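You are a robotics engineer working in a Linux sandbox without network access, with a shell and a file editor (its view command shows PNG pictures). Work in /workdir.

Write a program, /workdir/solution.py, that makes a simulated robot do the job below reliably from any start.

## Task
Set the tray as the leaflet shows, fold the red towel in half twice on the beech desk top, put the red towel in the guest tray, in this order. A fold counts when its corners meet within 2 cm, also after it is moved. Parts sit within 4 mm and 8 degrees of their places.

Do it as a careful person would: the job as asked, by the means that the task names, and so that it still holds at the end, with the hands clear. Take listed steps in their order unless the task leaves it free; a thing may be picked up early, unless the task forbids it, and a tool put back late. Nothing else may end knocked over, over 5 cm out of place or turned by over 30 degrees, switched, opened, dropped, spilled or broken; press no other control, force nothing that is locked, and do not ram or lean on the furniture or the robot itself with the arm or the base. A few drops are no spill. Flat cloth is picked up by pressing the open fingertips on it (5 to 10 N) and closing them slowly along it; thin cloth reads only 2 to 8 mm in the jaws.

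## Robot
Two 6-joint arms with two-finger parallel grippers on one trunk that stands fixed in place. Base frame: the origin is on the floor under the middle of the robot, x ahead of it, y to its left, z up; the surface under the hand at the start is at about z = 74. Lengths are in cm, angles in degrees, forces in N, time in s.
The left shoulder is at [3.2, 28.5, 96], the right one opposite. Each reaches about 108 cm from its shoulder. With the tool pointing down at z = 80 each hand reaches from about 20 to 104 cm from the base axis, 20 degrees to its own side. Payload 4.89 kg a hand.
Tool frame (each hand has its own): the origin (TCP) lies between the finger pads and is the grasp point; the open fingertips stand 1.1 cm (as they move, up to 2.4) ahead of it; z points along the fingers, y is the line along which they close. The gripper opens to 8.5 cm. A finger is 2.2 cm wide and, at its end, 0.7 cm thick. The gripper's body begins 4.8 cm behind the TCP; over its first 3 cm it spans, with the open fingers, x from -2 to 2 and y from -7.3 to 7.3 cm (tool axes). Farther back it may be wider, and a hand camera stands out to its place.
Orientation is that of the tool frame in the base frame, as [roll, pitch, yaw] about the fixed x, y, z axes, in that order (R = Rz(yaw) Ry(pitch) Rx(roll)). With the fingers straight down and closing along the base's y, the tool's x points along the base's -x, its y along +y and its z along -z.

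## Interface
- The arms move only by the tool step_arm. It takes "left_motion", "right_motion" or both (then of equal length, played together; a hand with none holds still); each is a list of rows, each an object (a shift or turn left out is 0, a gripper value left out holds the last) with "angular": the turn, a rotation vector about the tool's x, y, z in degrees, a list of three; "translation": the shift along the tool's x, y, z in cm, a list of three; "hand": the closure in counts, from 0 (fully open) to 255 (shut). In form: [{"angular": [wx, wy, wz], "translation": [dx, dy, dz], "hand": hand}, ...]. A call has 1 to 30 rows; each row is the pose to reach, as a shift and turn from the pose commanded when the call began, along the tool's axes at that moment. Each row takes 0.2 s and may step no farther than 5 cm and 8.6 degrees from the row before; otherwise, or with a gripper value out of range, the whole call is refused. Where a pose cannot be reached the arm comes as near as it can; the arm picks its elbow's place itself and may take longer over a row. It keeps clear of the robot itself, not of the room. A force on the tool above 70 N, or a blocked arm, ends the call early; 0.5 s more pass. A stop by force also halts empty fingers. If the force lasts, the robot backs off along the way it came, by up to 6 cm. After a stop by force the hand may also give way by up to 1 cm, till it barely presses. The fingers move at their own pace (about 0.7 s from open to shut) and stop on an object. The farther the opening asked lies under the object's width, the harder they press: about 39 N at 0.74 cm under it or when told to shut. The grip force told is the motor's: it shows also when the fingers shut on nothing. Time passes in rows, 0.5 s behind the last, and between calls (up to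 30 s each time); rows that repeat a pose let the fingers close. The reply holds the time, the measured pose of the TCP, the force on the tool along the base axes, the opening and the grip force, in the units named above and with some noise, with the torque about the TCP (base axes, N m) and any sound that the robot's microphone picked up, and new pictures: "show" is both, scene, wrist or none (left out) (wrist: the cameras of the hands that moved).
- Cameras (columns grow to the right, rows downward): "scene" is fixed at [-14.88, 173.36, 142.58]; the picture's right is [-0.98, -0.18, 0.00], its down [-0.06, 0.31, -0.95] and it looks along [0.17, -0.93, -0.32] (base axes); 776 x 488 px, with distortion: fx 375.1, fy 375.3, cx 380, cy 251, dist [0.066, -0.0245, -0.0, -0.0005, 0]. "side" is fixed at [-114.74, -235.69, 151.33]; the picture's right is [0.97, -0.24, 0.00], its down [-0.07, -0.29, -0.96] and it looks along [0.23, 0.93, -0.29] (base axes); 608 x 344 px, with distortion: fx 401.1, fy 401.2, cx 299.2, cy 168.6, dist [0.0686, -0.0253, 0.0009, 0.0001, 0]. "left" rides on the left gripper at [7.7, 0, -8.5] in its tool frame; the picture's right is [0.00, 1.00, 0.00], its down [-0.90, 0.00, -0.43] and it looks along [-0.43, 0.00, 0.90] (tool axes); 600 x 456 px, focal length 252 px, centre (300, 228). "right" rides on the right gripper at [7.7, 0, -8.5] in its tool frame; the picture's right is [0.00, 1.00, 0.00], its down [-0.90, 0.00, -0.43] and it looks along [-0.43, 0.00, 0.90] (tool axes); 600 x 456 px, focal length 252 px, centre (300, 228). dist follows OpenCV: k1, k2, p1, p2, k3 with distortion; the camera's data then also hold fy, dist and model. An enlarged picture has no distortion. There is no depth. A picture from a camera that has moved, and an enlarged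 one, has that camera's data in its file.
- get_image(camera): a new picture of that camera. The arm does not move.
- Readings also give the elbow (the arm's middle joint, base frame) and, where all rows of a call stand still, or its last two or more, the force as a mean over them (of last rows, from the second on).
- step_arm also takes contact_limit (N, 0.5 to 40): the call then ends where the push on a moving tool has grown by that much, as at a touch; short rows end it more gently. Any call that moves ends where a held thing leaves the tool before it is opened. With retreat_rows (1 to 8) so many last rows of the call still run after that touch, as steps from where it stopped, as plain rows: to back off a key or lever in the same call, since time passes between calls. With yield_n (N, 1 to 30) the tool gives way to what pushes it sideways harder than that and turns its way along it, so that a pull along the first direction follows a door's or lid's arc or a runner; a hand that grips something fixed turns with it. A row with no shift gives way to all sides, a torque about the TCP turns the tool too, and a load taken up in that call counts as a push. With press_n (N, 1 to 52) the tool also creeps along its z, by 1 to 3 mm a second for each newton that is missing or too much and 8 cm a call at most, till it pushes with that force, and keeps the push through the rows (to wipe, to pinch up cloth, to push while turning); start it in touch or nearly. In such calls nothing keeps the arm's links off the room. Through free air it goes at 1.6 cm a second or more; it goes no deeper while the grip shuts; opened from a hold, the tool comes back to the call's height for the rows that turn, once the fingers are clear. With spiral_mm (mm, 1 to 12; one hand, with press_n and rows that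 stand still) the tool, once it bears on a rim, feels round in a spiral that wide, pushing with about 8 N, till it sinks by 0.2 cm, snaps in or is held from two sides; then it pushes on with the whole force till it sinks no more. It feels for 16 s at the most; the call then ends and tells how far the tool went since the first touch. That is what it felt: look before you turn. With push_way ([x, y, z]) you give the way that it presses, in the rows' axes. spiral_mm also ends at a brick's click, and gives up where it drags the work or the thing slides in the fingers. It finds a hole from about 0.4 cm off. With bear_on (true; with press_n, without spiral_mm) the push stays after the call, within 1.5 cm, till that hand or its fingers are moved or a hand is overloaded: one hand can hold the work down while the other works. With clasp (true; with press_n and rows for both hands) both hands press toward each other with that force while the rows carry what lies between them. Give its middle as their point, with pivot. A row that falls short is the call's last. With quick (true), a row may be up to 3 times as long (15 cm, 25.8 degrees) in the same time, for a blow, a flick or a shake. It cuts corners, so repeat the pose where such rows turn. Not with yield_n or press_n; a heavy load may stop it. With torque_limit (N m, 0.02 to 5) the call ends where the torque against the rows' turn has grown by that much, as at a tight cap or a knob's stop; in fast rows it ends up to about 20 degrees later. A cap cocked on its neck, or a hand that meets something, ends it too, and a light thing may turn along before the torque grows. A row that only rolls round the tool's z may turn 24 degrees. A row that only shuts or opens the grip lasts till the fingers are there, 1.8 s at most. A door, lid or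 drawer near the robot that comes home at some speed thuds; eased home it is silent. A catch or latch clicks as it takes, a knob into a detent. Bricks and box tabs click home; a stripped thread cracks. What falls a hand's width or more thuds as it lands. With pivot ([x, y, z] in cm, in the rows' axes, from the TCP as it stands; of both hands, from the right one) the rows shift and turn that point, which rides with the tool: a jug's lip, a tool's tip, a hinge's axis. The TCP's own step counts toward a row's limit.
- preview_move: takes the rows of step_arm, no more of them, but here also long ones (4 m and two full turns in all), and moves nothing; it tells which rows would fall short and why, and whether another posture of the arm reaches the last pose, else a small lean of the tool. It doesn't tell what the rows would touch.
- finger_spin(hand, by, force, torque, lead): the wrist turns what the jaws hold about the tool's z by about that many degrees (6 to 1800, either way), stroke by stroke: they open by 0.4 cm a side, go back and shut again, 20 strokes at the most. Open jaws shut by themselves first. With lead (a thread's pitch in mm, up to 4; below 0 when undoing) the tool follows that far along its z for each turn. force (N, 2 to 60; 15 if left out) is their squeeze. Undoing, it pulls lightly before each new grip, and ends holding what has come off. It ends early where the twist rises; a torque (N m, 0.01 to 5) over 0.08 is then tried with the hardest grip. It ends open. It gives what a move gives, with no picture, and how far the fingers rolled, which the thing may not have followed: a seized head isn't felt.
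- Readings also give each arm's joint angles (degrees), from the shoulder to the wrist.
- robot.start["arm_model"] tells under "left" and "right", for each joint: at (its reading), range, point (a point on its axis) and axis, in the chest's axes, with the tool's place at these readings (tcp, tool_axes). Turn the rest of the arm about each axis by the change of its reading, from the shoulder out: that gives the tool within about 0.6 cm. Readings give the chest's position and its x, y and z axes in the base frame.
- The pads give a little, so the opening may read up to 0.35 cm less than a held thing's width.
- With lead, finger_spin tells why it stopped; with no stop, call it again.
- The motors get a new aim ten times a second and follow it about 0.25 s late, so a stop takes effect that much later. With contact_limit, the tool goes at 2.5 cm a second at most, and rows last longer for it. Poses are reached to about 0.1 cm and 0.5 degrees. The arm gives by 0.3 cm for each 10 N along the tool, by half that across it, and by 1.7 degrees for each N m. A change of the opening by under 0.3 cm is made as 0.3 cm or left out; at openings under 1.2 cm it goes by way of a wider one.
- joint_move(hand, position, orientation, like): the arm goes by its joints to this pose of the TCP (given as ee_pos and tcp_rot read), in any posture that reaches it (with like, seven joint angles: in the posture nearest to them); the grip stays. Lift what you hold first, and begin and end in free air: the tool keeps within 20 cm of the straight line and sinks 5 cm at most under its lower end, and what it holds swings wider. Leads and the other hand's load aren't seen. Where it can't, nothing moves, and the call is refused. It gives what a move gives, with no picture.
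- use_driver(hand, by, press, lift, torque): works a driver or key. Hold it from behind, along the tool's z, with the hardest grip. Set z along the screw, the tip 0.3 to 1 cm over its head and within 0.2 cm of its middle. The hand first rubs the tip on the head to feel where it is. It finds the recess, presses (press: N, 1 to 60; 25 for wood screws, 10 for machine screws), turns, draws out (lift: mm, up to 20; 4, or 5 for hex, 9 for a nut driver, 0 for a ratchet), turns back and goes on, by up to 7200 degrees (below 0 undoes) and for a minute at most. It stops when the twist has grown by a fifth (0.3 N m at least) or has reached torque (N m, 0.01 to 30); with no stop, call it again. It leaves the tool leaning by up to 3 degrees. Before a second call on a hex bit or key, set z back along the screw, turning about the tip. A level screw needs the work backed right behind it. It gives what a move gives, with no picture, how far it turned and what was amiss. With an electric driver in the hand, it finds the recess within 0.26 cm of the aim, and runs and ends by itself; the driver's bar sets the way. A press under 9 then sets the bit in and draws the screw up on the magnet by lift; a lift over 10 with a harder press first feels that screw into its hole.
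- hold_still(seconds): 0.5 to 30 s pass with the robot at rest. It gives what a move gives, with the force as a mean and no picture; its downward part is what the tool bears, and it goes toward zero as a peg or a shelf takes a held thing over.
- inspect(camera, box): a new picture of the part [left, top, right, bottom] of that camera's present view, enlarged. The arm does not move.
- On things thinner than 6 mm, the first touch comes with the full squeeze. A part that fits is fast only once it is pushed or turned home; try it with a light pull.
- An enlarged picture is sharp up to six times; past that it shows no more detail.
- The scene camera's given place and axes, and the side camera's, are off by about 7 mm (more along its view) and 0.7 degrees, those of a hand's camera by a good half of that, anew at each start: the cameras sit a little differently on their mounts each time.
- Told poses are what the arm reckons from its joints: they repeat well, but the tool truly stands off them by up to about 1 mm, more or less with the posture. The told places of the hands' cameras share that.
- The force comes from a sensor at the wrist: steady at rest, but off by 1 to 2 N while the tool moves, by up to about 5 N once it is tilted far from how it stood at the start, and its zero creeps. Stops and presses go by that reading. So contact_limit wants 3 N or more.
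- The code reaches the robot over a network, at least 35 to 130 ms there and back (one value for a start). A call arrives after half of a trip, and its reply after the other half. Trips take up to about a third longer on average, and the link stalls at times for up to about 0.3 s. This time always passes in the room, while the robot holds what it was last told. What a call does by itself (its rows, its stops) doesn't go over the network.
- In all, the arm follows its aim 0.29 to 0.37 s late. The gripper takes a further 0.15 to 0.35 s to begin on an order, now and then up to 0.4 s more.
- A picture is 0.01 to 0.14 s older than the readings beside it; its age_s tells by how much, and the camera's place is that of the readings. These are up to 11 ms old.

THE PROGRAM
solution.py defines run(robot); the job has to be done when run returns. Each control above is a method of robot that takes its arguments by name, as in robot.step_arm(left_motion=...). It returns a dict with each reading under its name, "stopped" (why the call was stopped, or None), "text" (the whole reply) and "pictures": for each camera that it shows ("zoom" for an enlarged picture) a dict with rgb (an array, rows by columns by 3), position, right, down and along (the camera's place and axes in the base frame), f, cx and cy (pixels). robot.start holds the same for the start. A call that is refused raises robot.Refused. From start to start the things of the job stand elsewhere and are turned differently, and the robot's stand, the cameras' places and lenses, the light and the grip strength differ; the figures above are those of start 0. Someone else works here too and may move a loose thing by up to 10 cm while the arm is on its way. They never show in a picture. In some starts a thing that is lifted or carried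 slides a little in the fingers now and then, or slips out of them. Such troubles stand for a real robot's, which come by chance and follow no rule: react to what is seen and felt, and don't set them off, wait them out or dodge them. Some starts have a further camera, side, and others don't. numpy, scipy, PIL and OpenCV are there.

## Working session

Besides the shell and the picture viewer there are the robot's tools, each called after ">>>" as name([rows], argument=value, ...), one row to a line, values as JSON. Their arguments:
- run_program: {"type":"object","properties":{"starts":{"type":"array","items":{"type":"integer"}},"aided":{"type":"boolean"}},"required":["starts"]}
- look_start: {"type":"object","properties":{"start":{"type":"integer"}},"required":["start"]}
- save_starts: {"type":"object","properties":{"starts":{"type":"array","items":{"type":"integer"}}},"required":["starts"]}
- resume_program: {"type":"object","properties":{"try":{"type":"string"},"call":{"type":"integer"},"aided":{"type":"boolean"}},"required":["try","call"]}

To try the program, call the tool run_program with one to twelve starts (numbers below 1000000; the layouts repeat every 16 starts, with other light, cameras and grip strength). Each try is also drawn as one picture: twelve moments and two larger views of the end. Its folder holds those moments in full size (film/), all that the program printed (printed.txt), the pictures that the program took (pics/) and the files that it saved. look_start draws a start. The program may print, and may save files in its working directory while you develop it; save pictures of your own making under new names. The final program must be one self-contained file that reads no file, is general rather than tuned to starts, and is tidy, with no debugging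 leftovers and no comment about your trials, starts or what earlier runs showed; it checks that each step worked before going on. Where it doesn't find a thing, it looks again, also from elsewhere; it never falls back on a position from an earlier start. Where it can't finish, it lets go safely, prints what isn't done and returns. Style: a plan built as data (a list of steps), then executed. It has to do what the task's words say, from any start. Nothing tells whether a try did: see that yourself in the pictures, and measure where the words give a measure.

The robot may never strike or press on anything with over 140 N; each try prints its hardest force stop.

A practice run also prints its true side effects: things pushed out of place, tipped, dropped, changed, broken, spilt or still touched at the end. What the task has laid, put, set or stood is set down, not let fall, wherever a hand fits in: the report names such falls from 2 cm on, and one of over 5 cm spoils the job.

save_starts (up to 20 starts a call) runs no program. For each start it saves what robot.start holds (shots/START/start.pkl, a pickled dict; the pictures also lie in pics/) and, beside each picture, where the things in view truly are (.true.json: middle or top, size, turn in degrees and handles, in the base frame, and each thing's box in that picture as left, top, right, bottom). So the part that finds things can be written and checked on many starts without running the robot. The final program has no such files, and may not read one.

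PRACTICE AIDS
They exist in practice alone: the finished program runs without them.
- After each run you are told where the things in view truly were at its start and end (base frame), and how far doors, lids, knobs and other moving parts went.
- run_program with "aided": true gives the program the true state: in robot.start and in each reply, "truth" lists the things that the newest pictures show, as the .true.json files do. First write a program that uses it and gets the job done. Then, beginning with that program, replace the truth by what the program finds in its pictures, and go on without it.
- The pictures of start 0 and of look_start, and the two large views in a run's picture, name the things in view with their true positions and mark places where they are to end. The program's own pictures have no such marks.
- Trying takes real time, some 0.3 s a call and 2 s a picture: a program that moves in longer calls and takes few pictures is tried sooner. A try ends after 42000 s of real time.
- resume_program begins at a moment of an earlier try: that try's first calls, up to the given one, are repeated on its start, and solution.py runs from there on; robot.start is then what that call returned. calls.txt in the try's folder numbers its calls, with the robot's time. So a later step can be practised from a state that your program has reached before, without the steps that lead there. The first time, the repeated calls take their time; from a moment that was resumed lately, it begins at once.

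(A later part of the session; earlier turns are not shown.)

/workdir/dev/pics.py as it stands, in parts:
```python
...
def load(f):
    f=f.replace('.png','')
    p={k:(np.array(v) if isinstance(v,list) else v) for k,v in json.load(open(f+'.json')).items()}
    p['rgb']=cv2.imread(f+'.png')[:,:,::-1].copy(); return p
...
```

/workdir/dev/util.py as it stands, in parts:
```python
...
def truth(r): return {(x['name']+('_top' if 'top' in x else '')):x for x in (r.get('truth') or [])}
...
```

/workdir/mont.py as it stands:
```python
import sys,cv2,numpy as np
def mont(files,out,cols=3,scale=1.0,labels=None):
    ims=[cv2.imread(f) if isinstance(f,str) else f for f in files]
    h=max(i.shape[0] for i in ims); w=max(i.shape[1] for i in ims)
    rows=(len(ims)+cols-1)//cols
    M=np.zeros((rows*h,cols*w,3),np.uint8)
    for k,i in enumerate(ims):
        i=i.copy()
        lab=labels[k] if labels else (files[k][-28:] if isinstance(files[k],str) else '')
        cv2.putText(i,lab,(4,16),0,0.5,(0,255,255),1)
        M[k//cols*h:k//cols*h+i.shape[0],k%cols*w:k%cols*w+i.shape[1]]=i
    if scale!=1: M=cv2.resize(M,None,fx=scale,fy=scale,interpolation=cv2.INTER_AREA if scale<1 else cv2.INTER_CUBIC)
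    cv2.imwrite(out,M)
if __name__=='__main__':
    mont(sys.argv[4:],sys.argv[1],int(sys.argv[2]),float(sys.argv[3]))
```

```bash
cd /workdir && cat src/a_head.py src/b_motion.py src/d_bench.py src/h_plan.py
```

```text
"""Set the guest tea tray, fold the red towel twice and lay it in the tray.

Lengths are in cm and angles in degrees, in the robot's base frame.  A hand's pose is the
6-vector (x, y, z, yaw, lean x, lean y): at yaw 0 the hand camera looks along +x and the jaws
close along y; the lean is the way the fingers point off the vertical, its length the angle.
"""
import itertools
from dataclasses import dataclass
from functools import cached_property, partial
from typing import Callable, Optional

import cv2
import numpy as np
from scipy import ndimage, optimize
from scipy.spatial.transform import Rotation

HANDS = ("left", "right")
SIDE = {"left": 1.0, "right": -1.0}
UP = np.array([0.0, 0.0, 1.0])
TOOL_DOWN = np.diag([-1.0, 1.0, -1.0])
DESK_GUESS = 74.0
OPEN = 8.5
FINGER_WIDTH = 2.2


class Trouble(Exception):
    """A step did not work out."""


# ---------------------------------------------------------------- geometry

def unit(vector):
    return np.asarray(vector, float) / max(np.linalg.norm(vector), 1e-9)


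def heading(angle):
    return np.array([np.cos(np.radians(angle)), np.sin(np.radians(angle))])


def bearing(vector):
    return float(np.degrees(np.arctan2(vector[1], vector[0])))


def wrap(angle, period=360.0):
    return (angle + period / 2) % period - period / 2


def across(vector):
    return np.array([-vector[1], vector[0]])


def gap(a, b):
    return float(np.linalg.norm(np.asarray(a)[:2] - np.asarray(b)[:2]))


def turned(xy, about, angle):
    offset = xy - about
    return about + offset[0] * heading(angle) + offset[1] * heading(angle + 90.0)


def pose_at(xy, z, yaw=0.0, lean=(0.0, 0.0)):
    return np.array([xy[0], xy[1], z, yaw, lean[0], lean[1]], float)


def shifted(pose, xy=(0.0, 0.0), z=0.0):
    return pose + np.array([xy[0], xy[1], z, 0.0, 0.0, 0.0])


def swing(lean):
    return Rotation.from_rotvec([lean[1], -lean[0], 0.0], degrees=True).as_matrix()


def axes_of(pose):
    return swing(pose[4:]) @ Rotation.from_euler("z", pose[3], degrees=True).as_matrix() @ TOOL_DOWN


def pose_of(point, axes, near_yaw):
    lean = unit(axes[:2, 2]) * np.degrees(np.arccos(np.clip(-axes[2, 2], -1.0, 1.0)))
    yaw = bearing((swing(lean).T @ axes @ TOOL_DOWN)[:, 0])
    return pose_at(point, point[2], near_yaw + wrap(yaw - near_yaw), lean)


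def tip_length(opening):
    """How far the fingertips stand ahead of the TCP at this opening."""
    return float(np.interp(opening, [0.0, 2.0, 4.5, 5.8, 7.0, 8.5], [2.45, 2.42, 2.2, 1.98, 1.68, 1.1]))


def tip_pose(xy, z, opening, yaw=0.0, lean=(0.0, 0.0)):
    """The pose that puts the point between the fingertips at this place."""
    pose = pose_at(xy, z, yaw, lean)
    pose[:3] -= tip_length(opening) * axes_of(pose)[:, 2]
    return pose


# ---------------------------------------------------------------- the arms

class Arms:
    """Moves the hands along paths of poses and keeps the newest readings."""

    STILL = {"translation": [0.0, 0.0, 0.0], "angular": [0.0, 0.0, 0.0]}
    GIVE = 0.055  # how far the told pose lies under the measured one for each newton of push

    def __init__(self, robot):
        self.robot = robot
        self.reply = robot.start
        self.halt = None
        self.aim = dict.fromkeys(HANDS, np.zeros(6))
        self.aim = {hand: self.measured(hand) for hand in HANDS}
        self.links = {hand: self._links(hand) for hand in HANDS}

    def _links(self, hand):
        model = self.robot.start["arm_model"][hand]
        point, axis = np.array(model["point"]), np.array(model["axis"])
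        tcp, along = np.array(model["tcp"]), np.array(model["tool_axes"])[2]
        hinge = unit(axis[1])
        wrist = (tcp - point[5]) @ along
        centre = tcp - wrist * along

        def span(a, b):
            return np.linalg.norm(np.cross(a - b, hinge))

        return {"shoulder": point[0] + self.robot.start["chest position"], "wrist": wrist,
                "aside": (centre - point[0]) @ hinge, "offset": span(centre, point[4]),
                "length": span(point[3], point[1]) + span(point[4], point[3])}

    def spare_reach(self, hand, pose):
        """How much longer the arm could stretch at this pose."""
        link, along = self.links[hand], axes_of(pose)[:, 2]
        centre = pose[:3] - link["wrist"] * along - link["shoulder"]
        turn = bearing(centre) - np.degrees(np.arcsin(link["aside"] / np.linalg.norm(centre[:2])))
        hinge = np.append(across(heading(turn)), 0.0)
        elbow_end = centre - link["offset"] * unit(np.cross(along, hinge))
        return link["length"] - np.linalg.norm(np.cross(elbow_end, hinge))

    def reaching(self, hand, xy, z, yaw, opening=0.0, lean=(0.0, 0.0)):
        """The pose with the fingertips' lowest edge at this place, leaning outward no more than the reach asks for.

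        Where it can, it leans so that both fingertips stay level.
        """
        outward = unit(np.asarray(xy)[:2] - self.links[hand]["shoulder"][:2])
        if opening and abs(outward @ heading(yaw)) > 0.6:
            outward = heading(yaw) * np.sign(outward @ heading(yaw))
        for angle in np.arange(0.0, 50.0, 2.0):
            pose = tip_pose(xy, z, opening, yaw, np.asarray(lean) + angle * outward)
            if self.spare_reach(hand, pose) > 2.0:
                break
        return shifted(pose, z=FINGER_WIDTH / 2 * abs(axes_of(pose)[2, 0]))

    def measured(self, hand):
        axes = Rotation.from_euler("xyz", self.reply[hand + "_tcp_rot"], degrees=True).as_matrix()
        return pose_of(self.reply[hand + "_ee_pos"], axes, self.aim[hand][3])

    def pose(self, hand):
        """The pose that the hand was last told to hold."""
        return self.aim[hand].copy()

    def force(self, hand):
        return np.array(self.reply[hand + "_force"], float)

    def opening(self, hand):
        return float(self.reply[hand + "_opening"])

    def _step(self, rows, **options):
        self.reply = self.robot.step_arm(**{hand + "_motion": r for hand, r in rows.items()}, **options)
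        errors = {hand: self.measured(hand) - self.aim[hand] for hand in rows}
        short = "press_n" not in options and any(np.linalg.norm(error[:3]) > 1.0 for error in errors.values())
        self.halt = self.reply["stopped"] or ("it fell short" if short else None)
        for hand, error in errors.items():
            self.aim[hand] = self.aim[hand] + (1.0 if self.halt or "press_n" in options else 0.25) * error
            if "press_n" in options:
                self.aim[hand][2] -= self.GIVE * max(self.force(hand)[2], 0.0)
        return bool(self.halt)

    @staticmethod
    def _counts(opening):
        return int(np.clip(round(255 * (1 - opening / OPEN)), 0, 255))

    def move(self, paths, step=4.5, opening=None, **options):
        """Play equally long lists of poses together.  Returns True if the move was stopped."""
        paths = {hand: np.vstack([self.pose(hand), path]) for hand, path in paths.items()}
        legs = np.array([np.diff(path, axis=0) for path in paths.values()])
        shift = np.linalg.norm(legs[..., :3], axis=2) / step
        turn = np.hypot(legs[..., 3], np.linalg.norm(legs[..., 4:], axis=2)) / 7.5
        clock = np.append(0.0, np.cumsum(np.maximum(shift, turn).max(axis=0) + 1e-6))
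        ticks = np.linspace(0.0, clock[-1], int(np.ceil(clock[-1])) + 1)[1:]
        if "contact_limit" not in options:
            ticks = np.append(ticks[:-1], clock[-1] - np.array([0.25 * ticks[0], 0.0]))
        for part in np.array_split(ticks, int(np.ceil(len(ticks) / 30))):
            rows = {}
            for hand, path in paths.items():
                poses = np.array([np.interp(part, clock, column) for column in path.T]).T
                rows[hand] = [self._row(self.aim[hand], pose, opening) for pose in poses]
                self.aim[hand] = poses[-1]
            if self._step(rows, **options):
                return True
        return False

    def _row(self, start, pose, opening):
        axes = axes_of(start)
        turn = Rotation.from_matrix(axes.T @ axes_of(pose)).as_rotvec(degrees=True)
        row = {"translation": (axes.T @ (pose - start)[:3]).tolist(), "angular": turn.tolist()}
        return row if opening is None else dict(row, hand=self._counts(opening))

    def grip(self, hands, *openings, **options):
        """Take the jaws through these openings with the hands at rest."""
        rows = [dict(self.STILL, hand=self._counts(opening)) for opening in openings]
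        return self._step({hand: rows for hand in hands}, **options)

    def grip_moving(self, ends, start, end, **options):
        """Change the opening slowly while the hands go to these poses."""
        rows, shares = {}, np.linspace(0.0, 1.0, int(abs(start - end) / 0.45) + 2)[1:]
        for hand, last in ends.items():
            first, self.aim[hand] = self.aim[hand], last
            rows[hand] = [self._row(first, first + share * (last - first), start + share * (end - start)) for share in shares]
        return self._step(rows, **options)

    def rest(self, hands, rows=2, **options):
        return self._step({hand: [self.STILL] * rows for hand in hands}, **options)


# ---------------------------------------------------------------- the work place

class Bench:
    """The robot at the desk, with all that it has found out about the place."""

    def __init__(self, robot):
        self.robot = robot
        self.arms = Arms(robot)
        self.cameras = {hand: Camera() for hand in HANDS}
        self.desk = DESK_GUESS
        self.places = {}
        self.seated = []
        self.wood = None
        self.front = None
        self.cloth = None

    def shown(self, hand):
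        """The picture that came with the last move."""
        return View(self.arms.reply["pictures"][hand], self.cameras[hand], self.arms.opening(hand))

    def look(self, hand):
        picture = self.robot.get_image(camera=hand)["pictures"][hand]
        return View(picture, self.cameras[hand], self.arms.opening(hand))

    def go(self, hand, *poses, **options):
        if self.arms.move({hand: list(poses)}, **options):
            raise Trouble(f"the {hand} hand was stopped: {self.arms.halt}")

    def go_both(self, paths, **options):
        if self.arms.move(paths, **options):
            raise Trouble(f"the hands were stopped: {self.arms.halt}")

    def raised(self, hand, height):
        pose = self.arms.pose(hand)
        pose[2] = max(pose[2], self.desk + height)
        return self.within_reach(hand, pose)

    def within_reach(self, hand, pose, spare=1.5):
        """The pose, drawn in toward the shoulder as far as the arm needs."""
        inward = unit(self.arms.links[hand]["shoulder"][:2] - pose[:2])
        while self.arms.spare_reach(hand, pose) < spare:
            pose = shifted(pose, 0.5 * inward)
        return pose

    def view_from(self, hand, xy, height, yaw=0.0):
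        pose = self.within_reach(hand, pose_at(xy, self.desk + height, yaw))
        self.go(hand, self.raised(hand, min(height, 16.0)), pose, opening=OPEN, show="wrist")
        return self.shown(hand)

    def overview(self):
        """Both hands look down on the whole desk."""
        paths = {hand: [self.raised(hand, 16.0), pose_at((77.0, 23.0 * SIDE[hand]), self.desk + 42.0)] for hand in HANDS}
        self.go_both(paths, opening=OPEN, show="wrist")
        views = [self.shown(hand) for hand in HANDS]
        for view in views:
            view.learn_tint(self.desk)
        self.wood = bare_wood(views, self.desk)
        return views

    def parked(self, hand):
        return pose_at((62.0, 42.0 * SIDE[hand]), self.desk + 28.0)

    def clearance(self):
        """For each cell of the work area, how far it is to the end of the bare desk top."""
        return ndimage.distance_transform_edt(np.pad(self.wood, 1))[1:-1, 1:-1] * CELL


def bare_wood(views, desk):
    """The cells of the work area where some view shows bare desk top."""
    grid = plane(WORK_X, WORK_Y, desk)
    wood = np.zeros(grid.shape[:2], bool)
    for view in views:
        wood |= view.sees(grid) & (sample(view.colour("wood"), view.project(grid)) > 0.5)
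    return ndimage.binary_opening(wood, iterations=3)


def front_edge(views, desk):
    """The x at which the desk top begins."""
    wood = bare_wood(views, desk)[:, np.abs(WORK_Y) < 20.0]
    return float(np.median(WORK_X[np.argmax(wood, axis=0)])) + 2 * CELL


def find_things(views, desk):
    found = {}
    for shapes, foot in (((CUP, LID), desk), ((STRAINER, POT), desk), (RINGS, desk + TRAY_FLOOR)):
        found.update(spot_all(shapes, views, foot, taken=[place for place, _ in found.values()]))
    return {shape: place for shape, (place, score) in found.items() if score > 0.3}


def feel_desk(bench):
    """Touch a bare spot of the desk with the open fingertips."""
    arms, grid = bench.arms, plane(WORK_X, WORK_Y, 0.0)
    room = np.minimum(bench.clearance(), 8.0)
    for place in bench.places.values():
        room = np.minimum(room, np.linalg.norm(grid[..., :2] - place[:2], axis=-1) - 3.0)
    room -= 0.1 * np.linalg.norm(grid[..., :2] - (70.0, -12.0), axis=-1)
    xy = grid[np.unravel_index(np.argmax(room), room.shape)][:2]
    bench.go("right", *(tip_pose(xy, bench.desk + height, OPEN) for height in (10.0, 2.0)))
    if arms.move({"right": [tip_pose(xy, bench.desk - 2.0, OPEN)]}, step=0.25, contact_limit=4.0):
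        arms.rest(["right"])
        give = 0.03 * max(arms.reply["right_force"][2], 0.0)
        bench.desk = arms.measured("right")[2] - tip_length(OPEN) + 0.3 * give
    bench.go("right", bench.raised("right", 14.0))


def survey(bench):
    """Find the parts and the rings from several sides, and calibrate the hand cameras on them."""
    views = bench.overview()
    for xy in ((70.0, -38.0), (80.0, -8.0), (62.0, -20.0), None):
        bench.places = find_things(views, bench.desk)
        missing = [shape.name for shape in PARTS + RINGS if shape not in bench.places]
        if not missing:
            break
        if xy is None:
            raise Trouble("not found: " + ", ".join(missing))
        views.append(bench.view_from("right", xy, 34.0))
    feel_desk(bench)
    parts, rings = (np.mean([bench.places[shape][:2] for shape in group], axis=0) for group in (PARTS, RINGS))
    views += [bench.view_from("right", parts, height, yaw) for height, yaw in ((19.0, 70.0), (21.0, -70.0))]
    ring_view = bench.view_from("right", rings + (-4.0, 2.0), 16.0, -10.0)
    bench.go("right", bench.parked("right"))
    views += [bench.view_from("left", parts + (-3.0, 7.0), height, yaw) for height, yaw in ((19.0, -90.0), (21.0, 40.0))]
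    bench.go("left", bench.parked("left"))
    bench.places.update(find_things(views, bench.desk))
    for ring, (place, score) in spot_all(RINGS, [ring_view], bench.desk + TRAY_FLOOR).items():
        if score > 0.3:
            bench.places[ring] = place
    calibrate(views + [ring_view], bench.places)
    bench.front = front_edge(views[:2], bench.desk)


# ---------------------------------------------------------------- the plan

@dataclass(frozen=True)
class Step:
    """One step of the job.  A step on the towel has a test that tells from the last look at it whether its result holds."""

    name: str
    action: Callable
    holds: Optional[Callable] = None


LEAFLET = (Seat(CUP, BIG_RING, 0.0), Seat(STRAINER, CUP, 3.2), Seat(LID, STRAINER, 4.3), Seat(POT, SMALL_RING, 0.0, -45.0))

PLAN = [
    Step("find the tea things", survey),
    *(Step(f"set the {seat.part.name} in the {seat.base.name}", partial(set_part, seat=seat)) for seat in LEAFLET),
    Step("spread the towel out", spread_towel, lies_open),
    Step("smooth its corners", smooth_towel, lies_flat),
    Step("fold it in half", fold_once, is_halved),
    Step("fold it in half again", fold_twice, is_quartered),
    Step("lay it in the tray", stow_towel, is_stowed),
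]
SETBACKS = 8


def free_hands(bench):
    """Take the hands clear, and lay down the towel if one of them holds it in the air."""
    arms = bench.arms
    aloft = [hand for hand in HANDS if holds_cloth(bench, hand) and arms.pose(hand)[2] > bench.desk + 7.0][:1]
    for hand in reversed(HANDS):
        if hand not in aloft:
            arms.grip([hand], max(arms.opening(hand), 5.0))
            along = axes_of(arms.pose(hand))[:, 2]
            back = bench.within_reach(hand, shifted(arms.pose(hand), -5.0 * along[:2], -5.0 * along[2]))
            high = bench.within_reach(hand, shifted(back, z=max(bench.desk + 18.0 - back[2], 0.0)))
            arms.move({hand: [back, high, bench.parked(hand)]}, step=3.5)
    for hand in aloft:
        lay_on_desk(bench, hand)


def step_to_repeat(bench, index):
    """After a setback: the last step up to this one that can start from the towel as it now lies."""
    if PLAN[index - 1].holds and PLAN[index].holds:
        see_towel(bench, "right", bench.cloth.box.centre, 0.5)
        while PLAN[index - 1].holds and not PLAN[index - 1].holds(bench):
            index -= 1
    return index


def run(robot):
    bench, index, setbacks, shaken = Bench(robot), 0, 0, False
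    while index < len(PLAN) and setbacks <= SETBACKS:
        try:
            if shaken:
                free_hands(bench)
                index, shaken = step_to_repeat(bench, index), False
            step = PLAN[index]
            note('STEP', step.name)
            step.action(bench)
            if step.holds and not step.holds(bench):
                raise Trouble("the towel does not lie as it should")
            dump(bench)
            index += 1
        except (Trouble, robot.Refused) as trouble:
            print(f"setback in '{PLAN[index].name}': {trouble}")
            note('SETBACK', trouble)
            setbacks, shaken = setbacks + 1, True
    if index < len(PLAN):
        print("not done:", "; ".join(step.name for step in PLAN[index:]))
        free_hands(bench)
```

```bash
cd /workdir && cat src/f_cloth.py; sed -n 1,140p src/c_vision.py
```

```text
# ---------------------------------------------------------------- seeing the towel

TOWEL_LONG, TOWEL_SHORT = 38.8, 27.3
AHEAD, LEFT = np.array([1.0, 0.0]), np.array([0.0, 1.0])
CORNERS = np.array([[1.0, 1.0], [-1.0, 1.0], [-1.0, -1.0], [1.0, -1.0]])
GRID = plane(WORK_X, WORK_Y, 0.0)[..., :2]


def disc(radius):
    ticks = np.arange(-round(radius / CELL), round(radius / CELL) + 1) * CELL
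    return np.hypot(*np.meshgrid(ticks, ticks)) <= radius + 0.05


def within(xy, radius):
    return np.linalg.norm(GRID - xy[:2], axis=-1) < radius


@dataclass
class Corner:
    """A point of the silhouette that juts out, the way into the cloth from it, and its angle."""

    tip: np.ndarray
    inward: np.ndarray
    angle: float


@dataclass
class Box:
    """The rectangle that the silhouette fills best."""

    centre: np.ndarray
    axes: np.ndarray  # the directions of its sides: away from the robot, and to the left
    size: np.ndarray

    @property
    def skew(self):
        return bearing(self.axes[0])

    def corner(self, signs, inset=0.0):
        return self.centre + (np.asarray(signs) * (self.size / 2 - inset)) @ self.axes


class Cloth:
    """The towel's silhouette and check pattern on the work area, as one view shows them."""

    def __init__(self, bench, view, height=0.3):
        grid = plane(WORK_X, WORK_Y, bench.desk + height)
        pixels, rings = view.project(grid), np.mean([bench.places[ring][:2] for ring in RINGS], axis=0)
        crockery = (GRID[..., 0] > rings[0] - 4.5) & (GRID[..., 1] < rings[1] + 11.0)
        self.view, self.seen = view, view.sees(grid)
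        red = ndimage.binary_opening(self.seen & ~crockery & (sample(view.colour("towel"), pixels) > 0.5), disc(0.4))
        bright = sample(view.tone[..., 0], pixels)
        pale = (sample(view.colour("pale"), pixels) > 0.5) & (bright > np.sum(bright[red]) / max(red.sum(), 1) - 0.5)
        cloth = red | pale & self.seen & ndimage.binary_dilation(red, disc(1.0))
        patches, _ = ndimage.label(ndimage.binary_fill_holes(ndimage.binary_closing(cloth, disc(0.75))))
        self.mask = patches == 1 + np.argmax(np.bincount(patches.ravel(), minlength=2)[1:])
        self.points = GRID[self.mask]
        self.share = len(self.points) * CELL ** 2 / (TOWEL_LONG * TOWEL_SHORT)
        self.pattern = sample(view.chroma()[..., 0], pixels)

    def is_whole(self):
        return self.share > 0.08 and self.seen[ndimage.binary_dilation(self.mask, iterations=2)].all()

    def corner_at(self, tip, radius=5.0):
        near = self.mask & within(tip, radius)
        return Corner(tip, unit(GRID[near].mean(axis=0) - tip), 360.0 * near.sum() / disc(radius).sum())

    def corners(self, radius=3.5):
        kernel = disc(radius).astype(np.float32)
        cover = cv2.filter2D(self.mask.astype(np.float32), -1, kernel / kernel.sum())
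        cover[~self.mask] = 1.0
        tips = (cover == ndimage.minimum_filter(cover, size=int(6.0 / CELL))) & (cover < 0.42)
        return [self.corner_at(tip) for tip in GRID[tips]]

    def weave(self, xy, radius):
        """The direction of the uppermost stripes around a point, up to a quarter turn, and how evenly they run (0 to 1)."""
        slope = ndimage.sobel(self.pattern, 0) + 1j * ndimage.sobel(self.pattern, 1)
        slope = slope[ndimage.binary_erosion(self.mask, iterations=2) & within(xy, radius)]
        power = np.abs(slope) ** 2 + 1e-6
        mean = np.sum(slope ** 4 / power) / (power.sum() + 1e-6)
        return np.angle(mean, deg=True) / 4, abs(mean)

    def span(self, along, aside, low, high):
        """Where the cloth begins and ends along a direction, over a band of places across it."""
        position, offset = self.points @ along, self.points @ aside
        lines = [position[np.abs(offset - middle) < 0.3] for middle in np.arange(low, high, 0.25)]
        ends = [(line.min(), line.max()) for line in lines if len(line)]
        if not ends:
            raise Trouble("the towel is out of shape")
        return np.median(ends, axis=0)

    @cached_property
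    def box(self):
        angle, _ = self.weave(self.points.mean(axis=0), 25.0)
        axes = np.array([heading(angle), heading(angle + 90.0)])
        spans = np.array([self.span(along, aside, *np.percentile(self.points @ aside, (10, 90)))
                          for along, aside in (axes, axes[::-1])])
        return Box(spans.mean(axis=1) @ axes, axes, spans[:, 1] - spans[:, 0])

    def beside(self, axis, side, low=1.0, high=4.0):
        """Where the cloth begins and ends along one axis of its box, in a band inside one of the box's edges."""
        along, aside = self.box.axes[axis], side * self.box.axes[1 - axis]
        edge = self.box.centre @ aside + self.box.size[1 - axis] / 2
        return self.span(along, aside, edge - high, edge - low)

    def near_corners(self):
        """The left and the right end of the edge that is nearest to the robot."""
        tips = [self.points[np.argmax(self.points @ (-1.0, SIDE[hand]))] for hand in HANDS]
        away, corners = -across(unit(tips[0] - tips[1])), []
        for hand, tip in zip(HANDS, tips):
            outward = SIDE[hand] * across(away)
            near = self.span(away, outward, tip @ outward - 3.0, tip @ outward - 0.5)[0]
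            corners.append(near * away + self.span(outward, away, near + 0.5, near + 3.0)[1] * outward)
        return corners

    def shortfalls(self, size):
        """For each corner, how far the silhouette stays behind that of a sheet of this size."""
        offsets = (self.points - self.box.centre) @ self.box.axes.T
        return (np.sum(size) / 2 - np.max(offsets @ CORNERS.T, axis=0)) / np.sqrt(2.0)

    def stripes_along(self, start, end):
        """How plainly unbroken stripes run beside this line, as they do beside an edge that lies uppermost."""
        along = unit(end - start)
        inward = across(along) * np.sign((self.points.mean(axis=0) - start) @ across(along))
        way, depth = (GRID - start) @ along, (GRID - start) @ inward
        band = ndimage.binary_erosion(self.mask, iterations=2) & (way > 2.0) & (way < gap(start, end) - 9.0) & (np.abs(depth - 3.5) < 3.5)
        if band.sum() * CELL ** 2 < 60.0:
            return 0.0
        values = (self.pattern[band] - self.pattern[band].mean()) / self.pattern[band].std()
        return max(abs(np.mean(values * np.exp(2j * np.pi * (depth + slope * way)[band] / period)))
                   for period in np.arange(3.6, 4.9, 0.2) for slope in np.linspace(-0.08, 0.08, 9))

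    def neatness(self, corner):
        return self.weave(corner.tip + 3.5 * corner.inward, 3.5)[1]

    def free_edge(self):
        """The left and the right corner of a long edge that lies uppermost across the desk, or None."""
        choices = []
        for first, second in itertools.permutations(self.corners(), 2):
            length = gap(first.tip, second.tip)
            if 32.0 < length < 42.0 and abs(first.tip[1] - second.tip[1]) > 0.6 * length and self.neatness(first) > 0.38:
                stripes = self.stripes_along(first.tip, second.tip)
                score = stripes + 0.5 * (self.neatness(first) + self.neatness(second)) - 0.015 * abs(length - TOWEL_LONG)
                score += 0.15 * (self.share > 0.75 and first.tip[0] > self.box.centre[0])
                if stripes > 0.27:
                    choices.append((score - 0.004 * max(second.angle - 100.0, 0.0), first, second))
        if choices:
            return sorted(max(choices, key=lambda choice: choice[0])[1:], key=lambda corner: -corner.tip[1])


# ---------------------------------------------------------------- pictures

CELL = 0.25
WORK_X = np.arange(50.0, 112.0, CELL)
WORK_Y = np.arange(-66.0, 66.0, CELL)


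def plane(xs, ys, z):
    """A level grid of points: its rows run along x, its columns along y."""
    x, y = np.meshgrid(xs, ys, indexing="ij")
    return np.stack([x, y, np.full_like(x, z)], axis=-1)


def sample(image, pixels):
    pixels = np.asarray(pixels, np.float32)
    return cv2.remap(image, pixels[..., 0], pixels[..., 1], cv2.INTER_LINEAR, borderMode=cv2.BORDER_REPLICATE)


def ramp(value, low, high):
    return np.clip((value - low) / (high - low), 0.0, 1.0)


class Camera:
    """What is known of a hand camera: its error on the mount, and the desk's tint as it sees it."""

    def __init__(self):
        self.mount = np.zeros(6)
        self.tint = None


class View:
    """One picture of a hand camera."""

    def __init__(self, picture, camera, opening):
        self.camera, self.opening = camera, opening
        self.told_eye = np.array(picture["position"], float)
        told = np.array([picture["right"], picture["down"], picture["along"]], float).T
        self.told_axes = Rotation.from_matrix(told).as_matrix()
        self.focal = float(picture["f"])
        self.centre = np.array([picture["cx"], picture["cy"]], float) - 0.5
        self.tone = np.log(cv2.GaussianBlur(picture["rgb"].astype(np.float32), (0, 0), 0.8) + 6.0)
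        self.size = np.array(self.tone.shape[1::-1])

    @property
    def eye(self):
        return self.told_eye + self.told_axes @ self.camera.mount[:3]

    @property
    def axes(self):
        return self.told_axes @ Rotation.from_rotvec(self.camera.mount[3:], degrees=True).as_matrix()

    def project(self, points):
        local = (points - self.eye) @ self.axes
        return self.centre + self.focal * local[..., :2] / np.maximum(local[..., 2:], 0.1)

    def sees(self, points):
        """Whether these points lie in the picture and clear of the hand's own fingers."""
        pixels, slit = self.project(points), self.opening / 2
        aside, down = np.moveaxis((pixels - self.centre) / self.focal, -1, 0)
        depth = np.minimum((points - self.eye) @ self.axes[:, 2], 15.0)
        between = (np.abs(aside) * depth < slit - 0.15) & (down < 0.62)
        beside = (np.abs(aside) > 0.15 * slit + 0.1) & (down < 0.3)
        inside = np.all((pixels > 1) & (pixels < self.size - 2), axis=-1) & (depth > 1.0)
        return inside & ((down < 0.1) | between | beside)

    def chroma(self):
        return np.stack([self.tone[..., 0] - self.tone[..., 1], self.tone[..., 2] - self.tone[..., 1]], axis=-1)

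    def learn_tint(self, desk):
        grid = plane(np.arange(62.0, 92.0), np.arange(-25.0, 45.0), desk)
        self.camera.tint = np.median(sample(self.chroma(), self.project(grid))[self.sees(grid)], axis=0)

    def colour(self, name):
        """How much each pixel looks like a material, from 0 to 1, whatever the shadows."""
        red, blue = np.moveaxis(self.chroma() - self.camera.tint, -1, 0)
        if name == "clay":
            return ramp(red, 0.08, 0.22)
        if name == "grey":
            return ramp(blue - red, 0.15, 0.42)
        if name == "gold":
            return ramp(-blue, -0.2, 0.4)
        if name == "wood":
            return (1 - ramp(np.abs(blue - red), 0.15, 0.25)) * (1 - ramp(red + 0.65 * blue, 0.08, 0.16))
        pale = ramp(blue + 0.25 * red, 0.06, 0.16)
        return pale if name == "pale" else pale * ramp(red + 0.65 * blue, 0.05, 0.15)


# ---------------------------------------------------------------- round things

@dataclass(frozen=True)
class Round:
    """A turned shape.  Heights count from its foot."""

    name: str
    colour: str
    face: tuple          # inner radius, outer radius and height of its face as seen from above
    edges: tuple         # radius and height of each sharp circle
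    height: float
    profile: tuple = ()  # radius and height of the circles that make its silhouette
    width: float = 0.0   # where the jaws take it
    tips: float = 0.0    # height of the fingertips there


CUP = Round("clay cup", "clay", (0.0, 2.9, 7.2), ((2.89, 7.2), (2.5, 7.14)), 7.2,
            ((2.0, 0.0), (2.8, 1.95), (2.89, 7.2)), 5.8, 4.0)
STRAINER = Round("tea strainer", "grey", (0.0, 2.9, 4.9), ((2.93, 4.8), (2.18, 4.7)), 4.9,
                 ((2.0, 0.05), (2.93, 4.8)), 5.8, 4.15)
LID = Round("clay lid", "clay", (0.0, 2.9, 1.1), ((2.89, 1.13), (1.0, 2.84)), 3.0, ((2.87, 0.83), (2.89, 1.13)), 2.0, 1.45)
POT = Round("sugar pot", "grey", (0.0, 2.2, 3.8), ((1.93, 4.25),), 5.6,
            ((1.63, 0.0), (2.18, 1.35), (2.22, 3.0), (1.93, 4.25), (0.4, 5.57)), 4.4, 1.9)
BIG_RING = Round("large ring", "gold", (2.17, 2.97, 0.75), ((2.97, 0.77), (2.17, 0.5)), 0.8)
SMALL_RING = Round("small ring", "gold", (1.75, 2.48, 0.75), ((2.48, 0.77), (1.75, 0.5)), 0.8)
PARTS = (CUP, STRAINER, LID, POT)
RINGS = (BIG_RING, SMALL_RING)
TRAY_FLOOR = 0.5
LEVEL = np.eye(5)[:2]


def spot(shape, views, foot, near=None, within=3.0, taken=()):
    """Where the shape's face stands out best from its surroundings, and how well (0 to 1)."""
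    xs, ys = WORK_X, WORK_Y
    if near is not None:
        xs, ys = (c + np.arange(-within - 4.5, within + 4.6, CELL) for c in near[:2])
    inner, outer, height = shape.face
    radius = np.hypot(*np.mgrid[-17:18, -17:18]) * CELL
    face = (radius >= inner) & (radius <= outer - 0.1)
    around = (radius < inner - 0.3) | (radius > outer + 0.3) & (radius < outer + 1.1)
    grid = plane(xs, ys, foot + height)
    total, weight = np.zeros(grid.shape[:2]), np.zeros(grid.shape[:2])
    for view in views:
        seen = view.sees(grid).astype(np.float32)
        value = sample(view.colour(shape.colour), view.project(grid)) * seen
        kernels = [(k / k.sum()).astype(np.float32) for k in (face, around)]
        shares = [cv2.filter2D(seen, -1, k, borderType=cv2.BORDER_CONSTANT) for k in kernels]
        means = [cv2.filter2D(value, -1, k) / np.maximum(s, 0.05) for k, s in zip(kernels, shares)]
        trust = ramp(shares[0], 0.5, 0.9) * ramp(shares[1], 0.2, 0.6)
        total += trust * (means[0] - means[1])
        weight += trust
```

```bash
cd /workdir && cat dev/sh4.py; echo ------; cat dev/common.py; echo -----; cat dev/debug.py; echo ------; cat dev/e_all.py; echo -----; cat build.py; echo ----; cat dev/rep2.sh; ls runs/035_start52 | head -20; nproc; free -g
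```

```text
"""sh4.py k cols dx dy RUN_start:n,n ...: rectified zooms centred on the towel"""
from util import *
k=float(sys.argv[1]); ims=[]; names=[]; dx,dy=map(int,sys.argv[3:5])
for a in sys.argv[5:]:
    r,ns=a.split(':'); d='/workdir/runs/'+r; log=open(d+'/log.txt').read()
    for n in ns.split(','):
        h=re.search(r'^#%s .*inspect.* camera=(\w+)'%n,log,re.M).group(1)
        v=view(d,int(n),h,key='zoom'); c=truth(v.reply)['red towel']['middle']; x0,y0=int(c[0]-dx/2),int(c[1]-dy/2)
        ims.append(rect(v,x0,x0+dx,y0,y0+dy,k=k,z=74.4)); names.append(r.split('start')[-1]+' #'+n)
mont(ims,'/workdir/view/a.png',int(sys.argv[2]),1.0,names)
------
def dump(bench):
    pickle.dump(dict(desk=bench.desk,places={s.name:p for s,p in bench.places.items()},cams={h:(c.mount,c.tint) for h,c in bench.cameras.items()},wood=bench.wood,front=bench.front),open('state.pkl','wb'))
def resume(robot,d):
    bench=Bench.__new__(Bench); st=pickle.load(open(d+'/state.pkl','rb'))
    if 'arm_model' not in robot.start:
        s0=pickle.load(open('/workdir/shots/0/start.pkl','rb')); robot.start=dict(s0,**robot.start)
    bench.__init__(robot); bench.desk=st['desk']; bench.wood=st['wood']
    bench.front=st.get('front',57.3)
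    for h,(m,t) in st['cams'].items(): bench.cameras[h].mount=m; bench.cameras[h].tint=t
    bench.places={s:st['places'][s.name] for s in PARTS+RINGS}; bench.seated=list(PARTS); dump(bench)
    return bench
def corners(): return np.array(Spy.me.truth['red towel']['own_corners'])
def snapshot(bench,hand,cloth):
    if cloth.share<0.02: return
    v=cloth.view; px=v.project(np.column_stack([cloth.points,np.full(len(cloth.points),bench.desk)])); lo,hi=px.min(0)-20,px.max(0)+20
    c=(lo+hi)/2; h=max((hi-lo)[0]/2,(hi-lo)[1]/2*600/456); h=np.array([h,h*456/600]); c=np.clip(c,h,v.size-h)
    try: bench.robot.inspect(camera=hand,box=[int(x) for x in (*(c-h),*(c+h))])
    except Exception as e: note('zoom',e)
    if 'red towel' in Spy.me.truth:
        C=corners(); d=np.linalg.norm(C[:,None]-C[None],axis=-1); note('   TRUTH',str(C.tolist()).replace(' ',''),'sides %.1f %.1f / %.1f %.1f diag %.1f %.1f all %.2f'%(d[0,1],d[2,3],d[0,3],d[1,2],d[0,2],d[1,3],d.max()))
-----
import time, pickle, os
def truth(r):
    t=r.get('truth') or []
    if isinstance(t,dict): t=t.get('things',t)
    return {(x['name']+('_top' if 'top' in x else '')):x for x in t}
class Spy:
    """Logs every call to log.txt and keeps every reply that has pictures."""
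    def __init__(s,robot):
        s.robot=robot; s.start=robot.start; s.Refused=robot.Refused; s.n=0; s.t0=time.time(); s.f=open('log.txt','a'); s.truth=truth(robot.start)
        Spy.me=s
    def note(s,*a):
        print(*a,file=s.f,flush=True)
    def __getattr__(s,name):
        def call(**k):
            r=getattr(s.robot,name)(**k); s.n+=1
            line='#%d %.0fs %s'%(s.n,time.time()-s.t0,name)
            if 't' in r: line+=' t=%.1f'%r['t']
            for h in HANDS:
                if h+'_motion' in k and h+'_ee_pos' in r:
                    line+=' | %s%d %s %s F%s o%.2f'%(h[0],len(k[h+'_motion']),r[h+'_ee_pos'],r[h+'_tcp_rot'],r[h+'_force'],r[h+'_opening'])
            line+=' '+' '.join('%s=%s'%(a,b) for a,b in k.items() if 'motion' not in a)
            if r.get('stopped'): line+=' STOP '+r['stopped'][:70]
            extra=[l for l in r['text'].split('\n') if not l.startswith(('t:','left_','right_','chest','left joints','right joints','stopped')) and ' times; ' not in l and l.strip()]
            if extra: line+=' TEXT '+' / '.join(extra)[:300]
            s.note(line)
            if r.get('pictures'):
                pickle.dump(r,open('reply_%03d.pkl'%s.n,'wb'))
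                T=truth(r); s.truth.update(T)
                t=T.get('red towel')
                if t and (t['own_corners']!=getattr(s,'was',None)):
                    s.was=t['own_corners']; s.note('      towel',t['own_corners'],t['lies_open'],t['top_z'])
            return r
        return call
def note(*a): Spy.me.note(*a)
------
SETBACKS=2
_run=run
def run(robot): _run(Spy(robot))
-----
"""usage: build.py [experiment file]: joins src/*.py (plus dev/debug.py and the experiment) into solution.py"""
import sys,glob
code=''.join(open(f).read() for f in sorted(glob.glob('/workdir/src/*.py')))
open('/workdir/dev/lib.py','w').write(code)
if len(sys.argv)>1:
    code+='\n\n'+open('/workdir/dev/debug.py').read()+'\n\n'+open('/workdir/dev/common.py').read()+'\n\n'+open(sys.argv[1]).read()
compile(code,'solution.py','exec')
open('/workdir/solution.py','w').write(code)
----
# rep2.sh RUN_start [from] : compact story
for d in "$@"; do echo "== $d"; sed -n "/STEP ${FROM:-smooth}/,\$p" /workdir/runs/$d/log.txt | grep -E "inspect|TRUTH|STEP|SETBACK|pinched|stretched|clamped|halved|quartered|flat\?|overhang|slide|stowed" | uniq | sed -E 's/ [0-9]+s inspect.*//; s/TRUTH \[\[.*\]\] sides//; s/ diag / d /; s/np.float[0-9]+//g; s/  +/ /g; s/\[ /[/g; s/ \]/]/g; s/^ //; s/share //; s/stretched to/str/' | cut -c1-100 | tr '\n' '|' | sed 's/|STEP/\nSTEP/g' | cut -c1-${W:-900} | head -${N:-40}; echo; done
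calls.txt
film
film.png
log.txt
pics
printed.txt
reply_001.pkl
reply_006.pkl
reply_007.pkl
reply_008.pkl
reply_010.pkl
reply_011.pkl
reply_013.pkl
reply_015.pkl
reply_016.pkl
reply_017.pkl
reply_019.pkl
reply_022.pkl
reply_024.pkl
reply_025.pkl
2
               total        used        free      shared  buff/cache   available
Mem:               3           0           3           0           0           3
Swap:              0           0           0
```

```bash
cd /workdir/dev && python - <<'E'
from util import *
import pickle
r=pickle.load(open('/workdir/runs/035_start52/reply_134.pkl','rb'))
print(truth(r)['red towel'])
E
cat util.py | head -60; cd ..; sh dev/rep2.sh 035_start52 035_start58
```

```text
{'name': 'red towel', 'centre': [66.6, 3.4, 74.2], 'corners': [[58.3, -11.6, 74.2], [77.9, -9.5, 74.1], [75.5, 17.8, 75.0], [56.3, 16.9, 74.5]], 'top_z': 75.0, 'own_corners': [[56.3, 16.9, 74.5], [58.5, -10.8, 74.1], [58.3, -11.6, 74.2], [56.3, 15.8, 74.5]], 'lies_open': 0.52}
import sys; sys.path[:0]=['/workdir/dev','/workdir']
from lib import *
import glob,pickle,time,os,re
from mont import mont
np.set_printoptions(precision=2,suppress=True,linewidth=200)
def truth(r): return {(x['name']+('_top' if 'top' in x else '')):x for x in (r.get('truth') or [])}
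def state(d):
    st=pickle.load(open(d+'/state.pkl','rb')); cams={}
    for h,(m,t) in st['cams'].items():
        cams[h]=Camera(); cams[h].mount=m; cams[h].tint=t
    return st,cams
def reply(d,n): return pickle.load(open(d+'/reply_%03d.pkl'%n,'rb'))
def view(d,n,h='right',cams=None,key=None):
    r=reply(d,n); cams=cams or state(d)[1]; p=r['pictures'][key or h]
    v=View(p,cams[h],r.get(h+'_opening',8.5)); v.bgr=p['rgb'][:,:,::-1].copy(); v.reply=r; return v
def dots(im,px,col=(0,255,0),k=1,r=1):
    for p in np.reshape(px,(-1,2)): cv2.circle(im,tuple(((p+.5)*k).astype(int).tolist()),r,col,-1)
def lastn(d,key):
    return [int(f[-7:-4]) for f in sorted(glob.glob(d+'/reply_*.pkl')) if key in pickle.load(open(f,'rb'))['pictures']]
def rect(v,x0=55,x1=98,y0=-22,y1=32,k=16,z=74.2,tr=None):
    g=plane(np.arange(x1,x0,-1/k),np.arange(y1,y0,-1/k),z); im=sample(v.bgr,v.project(g))
    for x in range(60,x1,5): cv2.putText(im,str(x),(0,int((x1-x)*k)+4),0,0.35,(255,255,255),1)
    for y in range(-50,y1,5): cv2.putText(im,'|%d'%y,(int((y1-y)*k)-1,im.shape[0]-3),0,0.35,(255,255,255),1)
    t=truth(v.reply).get('red towel')
    if t:
        for i,c in enumerate(t['own_corners']):
            p=(int((y1-c[1])*k),int((x1-c[0])*k)); cv2.circle(im,p,3,(0,255,0),-1); cv2.putText(im,str(i+1),(p[0]+4,p[1]-4-8*(i%2)),0,0.4,(0,255,0),1)
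    return im
import lib
lib.note=print; lib.snapshot=lambda *a:0
class B:
    def __init__(s,d):
        st,s.cameras=state(d); s.desk=st['desk']; s.wood=st['wood']; s.front=float(np.median(WORK_X[np.argmax(s.wood[:, np.abs(WORK_Y) < 20.0], axis=0)])); s.places={x:st['places'][x.name] for x in PARTS+RINGS}
def mark(im,p,x1=98,y1=32,k=16,col=(255,255,0),d=None):
    q=lambda p:(int((y1-p[1])*k),int((x1-p[0])*k)); cv2.circle(im,q(p),4,col,1)
    if d is not None: cv2.line(im,q(p),q(p[:2]+3*d),col,1)
== 035_start52
STEP smooth its corners|clamped [0.19, 0.15]|str 38.9|#117|27.8 27.6 / 39.3 39.7 d 48.6 47.8 all 48.62|flat? 1.02 [27.2 39.3] short [0.4 -0.2 -0.1 -0.3]
STEP fold it in half|pinched [0.23, 0.23]|str 24.7|#129|27.8 27.5 / 1.0 0.8 d 28.5 26.8 all 28.54|halved? 0.524 [65.8 5.5] [20.44 27.54] 11.7 [19.24 19.88] 28.26 [0.4 0.7 0.8 0.3]
STEP fold it in half again|overhang 4.24|slide [73.8 7.2] [0.7 -3.2] -4.7|#134|27.8 27.5 / 1.1 0.8 d 28.6 26.7 all 28.57|overhang 1.90|clamped [0.23]|#155|0.8 1.8 / 1.2 0.7 d 0.7 1.4 all 1.77|quartered? 0.259 [66.6 -4.1] [20.38 13.29] -0.4 19.5 13.25 [0.3 -0.1 1.3 0.2]
STEP lay it in the tray|overhang -0.49|slide [68.8 0.2] [-3.2 -0.] -1.6|#161|1.4 1.7 / 0.5 0.6 d 1.4 1.5 all 1.71|overhang 3.76|slide [66.3 0.5] [1. 0.] -1.0|#166|1.5 1.6 / 0.3 0.8 d 1.5 1.5 all 1.63|overhang 3.26|clamped [0.42]|#177|2.4 1.7 / 0.4 3.6 d 2.0 2.5 all 3.57|stowed? [11.75 10.]|quartered? 0.260 [72.5 -39.2] [19.17 14.23] 4.4 17.51 15.03 [-1. 1.1 0.1 1.8]|

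== 035_start58
STEP smooth its corners|clamped [0.21, 0.21]|str 38.5|#104|27.4 27.4 / 39.2 39.6 d 48.0 48.0 all 48.02|flat? 1.02 [27.2 39.] short [0.2 -0. 0.2 -0.1]
STEP fold it in half|pinched [0.23, 0.23]|str 24.5|#116|27.8 27.7 / 0.8 0.7 d 28.4 27.1 all 28.36|halved? 0.532 [65.8 5.6] [20.6 27.68] 12.0 [19.32 20.32] 28.24 [0.4 1.1 0.8 0.6]
STEP fold it in half again|overhang 4.41|slide [73.9 7.3] [0.8 -3.5] -5.0|#121|27.7 27.6 / 0.8 0.7 d 28.3 27.0 all 28.28|overhang 2.18|clamped [0.23]|#142|1.6 1.4 / 0.8 0.7 d 1.2 1.4 all 1.62|quartered? 0.271 [66.9 -4.3] [20.77 13.86] 1.0 19.76 13.74 [0.2 0.4 1.2 0.5]
STEP lay it in the tray|overhang -0.74|slide [69.2 0.4] [-3.2 -0.] -3.0|#147|2.0 1.5 / 0.7 0.6 d 2.0 1.5 all 1.99|overhang 3.50|slide [66.7 0.7] [0.9 0.] -2.1|#152|2.0 1.6 / 0.7 0.6 d 2.0 1.5 all 2.05|overhang 3.00|clamped [0.31]|SETBACK the jaws did not close on all layers of the towel, or not on them alone|#163|2.0 1.5 / 0.8 0.6 d 2.0 1.4 all 2.03|quartered? 0.285 [64.9 -3.6] [21.1 13.97] -2.2 21.62 14.42 [0.6 0.3 -0.1 0.8]
STEP lay it in the tray|overhang 3.01|clamped [0.36]|SETBACK the jaws did not close on all layers of the towel, or not on them alone|#174|2.0 1.5 / 0.8 0.6 d 2.0 1.4 all 2.03|quartered? 0.288 [64.9 -3.6] [21.11 14.03] -2.1 21.62 15.03 [0.6 0.1 -0.1 0.8]
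STEP lay it in the tray|overhang 3.01|clamped [0.31]|SETBACK the jaws did not close on all layers of the towel, or not on them alone|
```

```bash
cd /workdir/dev && sed -i "s/\['middle'\]/['centre']/" sh4.py && python sh4.py 13 4 27 34 035_start52:134,155,166,177 035_start58:116,121,142,152 035_start55:140,145,166 035_start56:233
```

```text
(no output)
```

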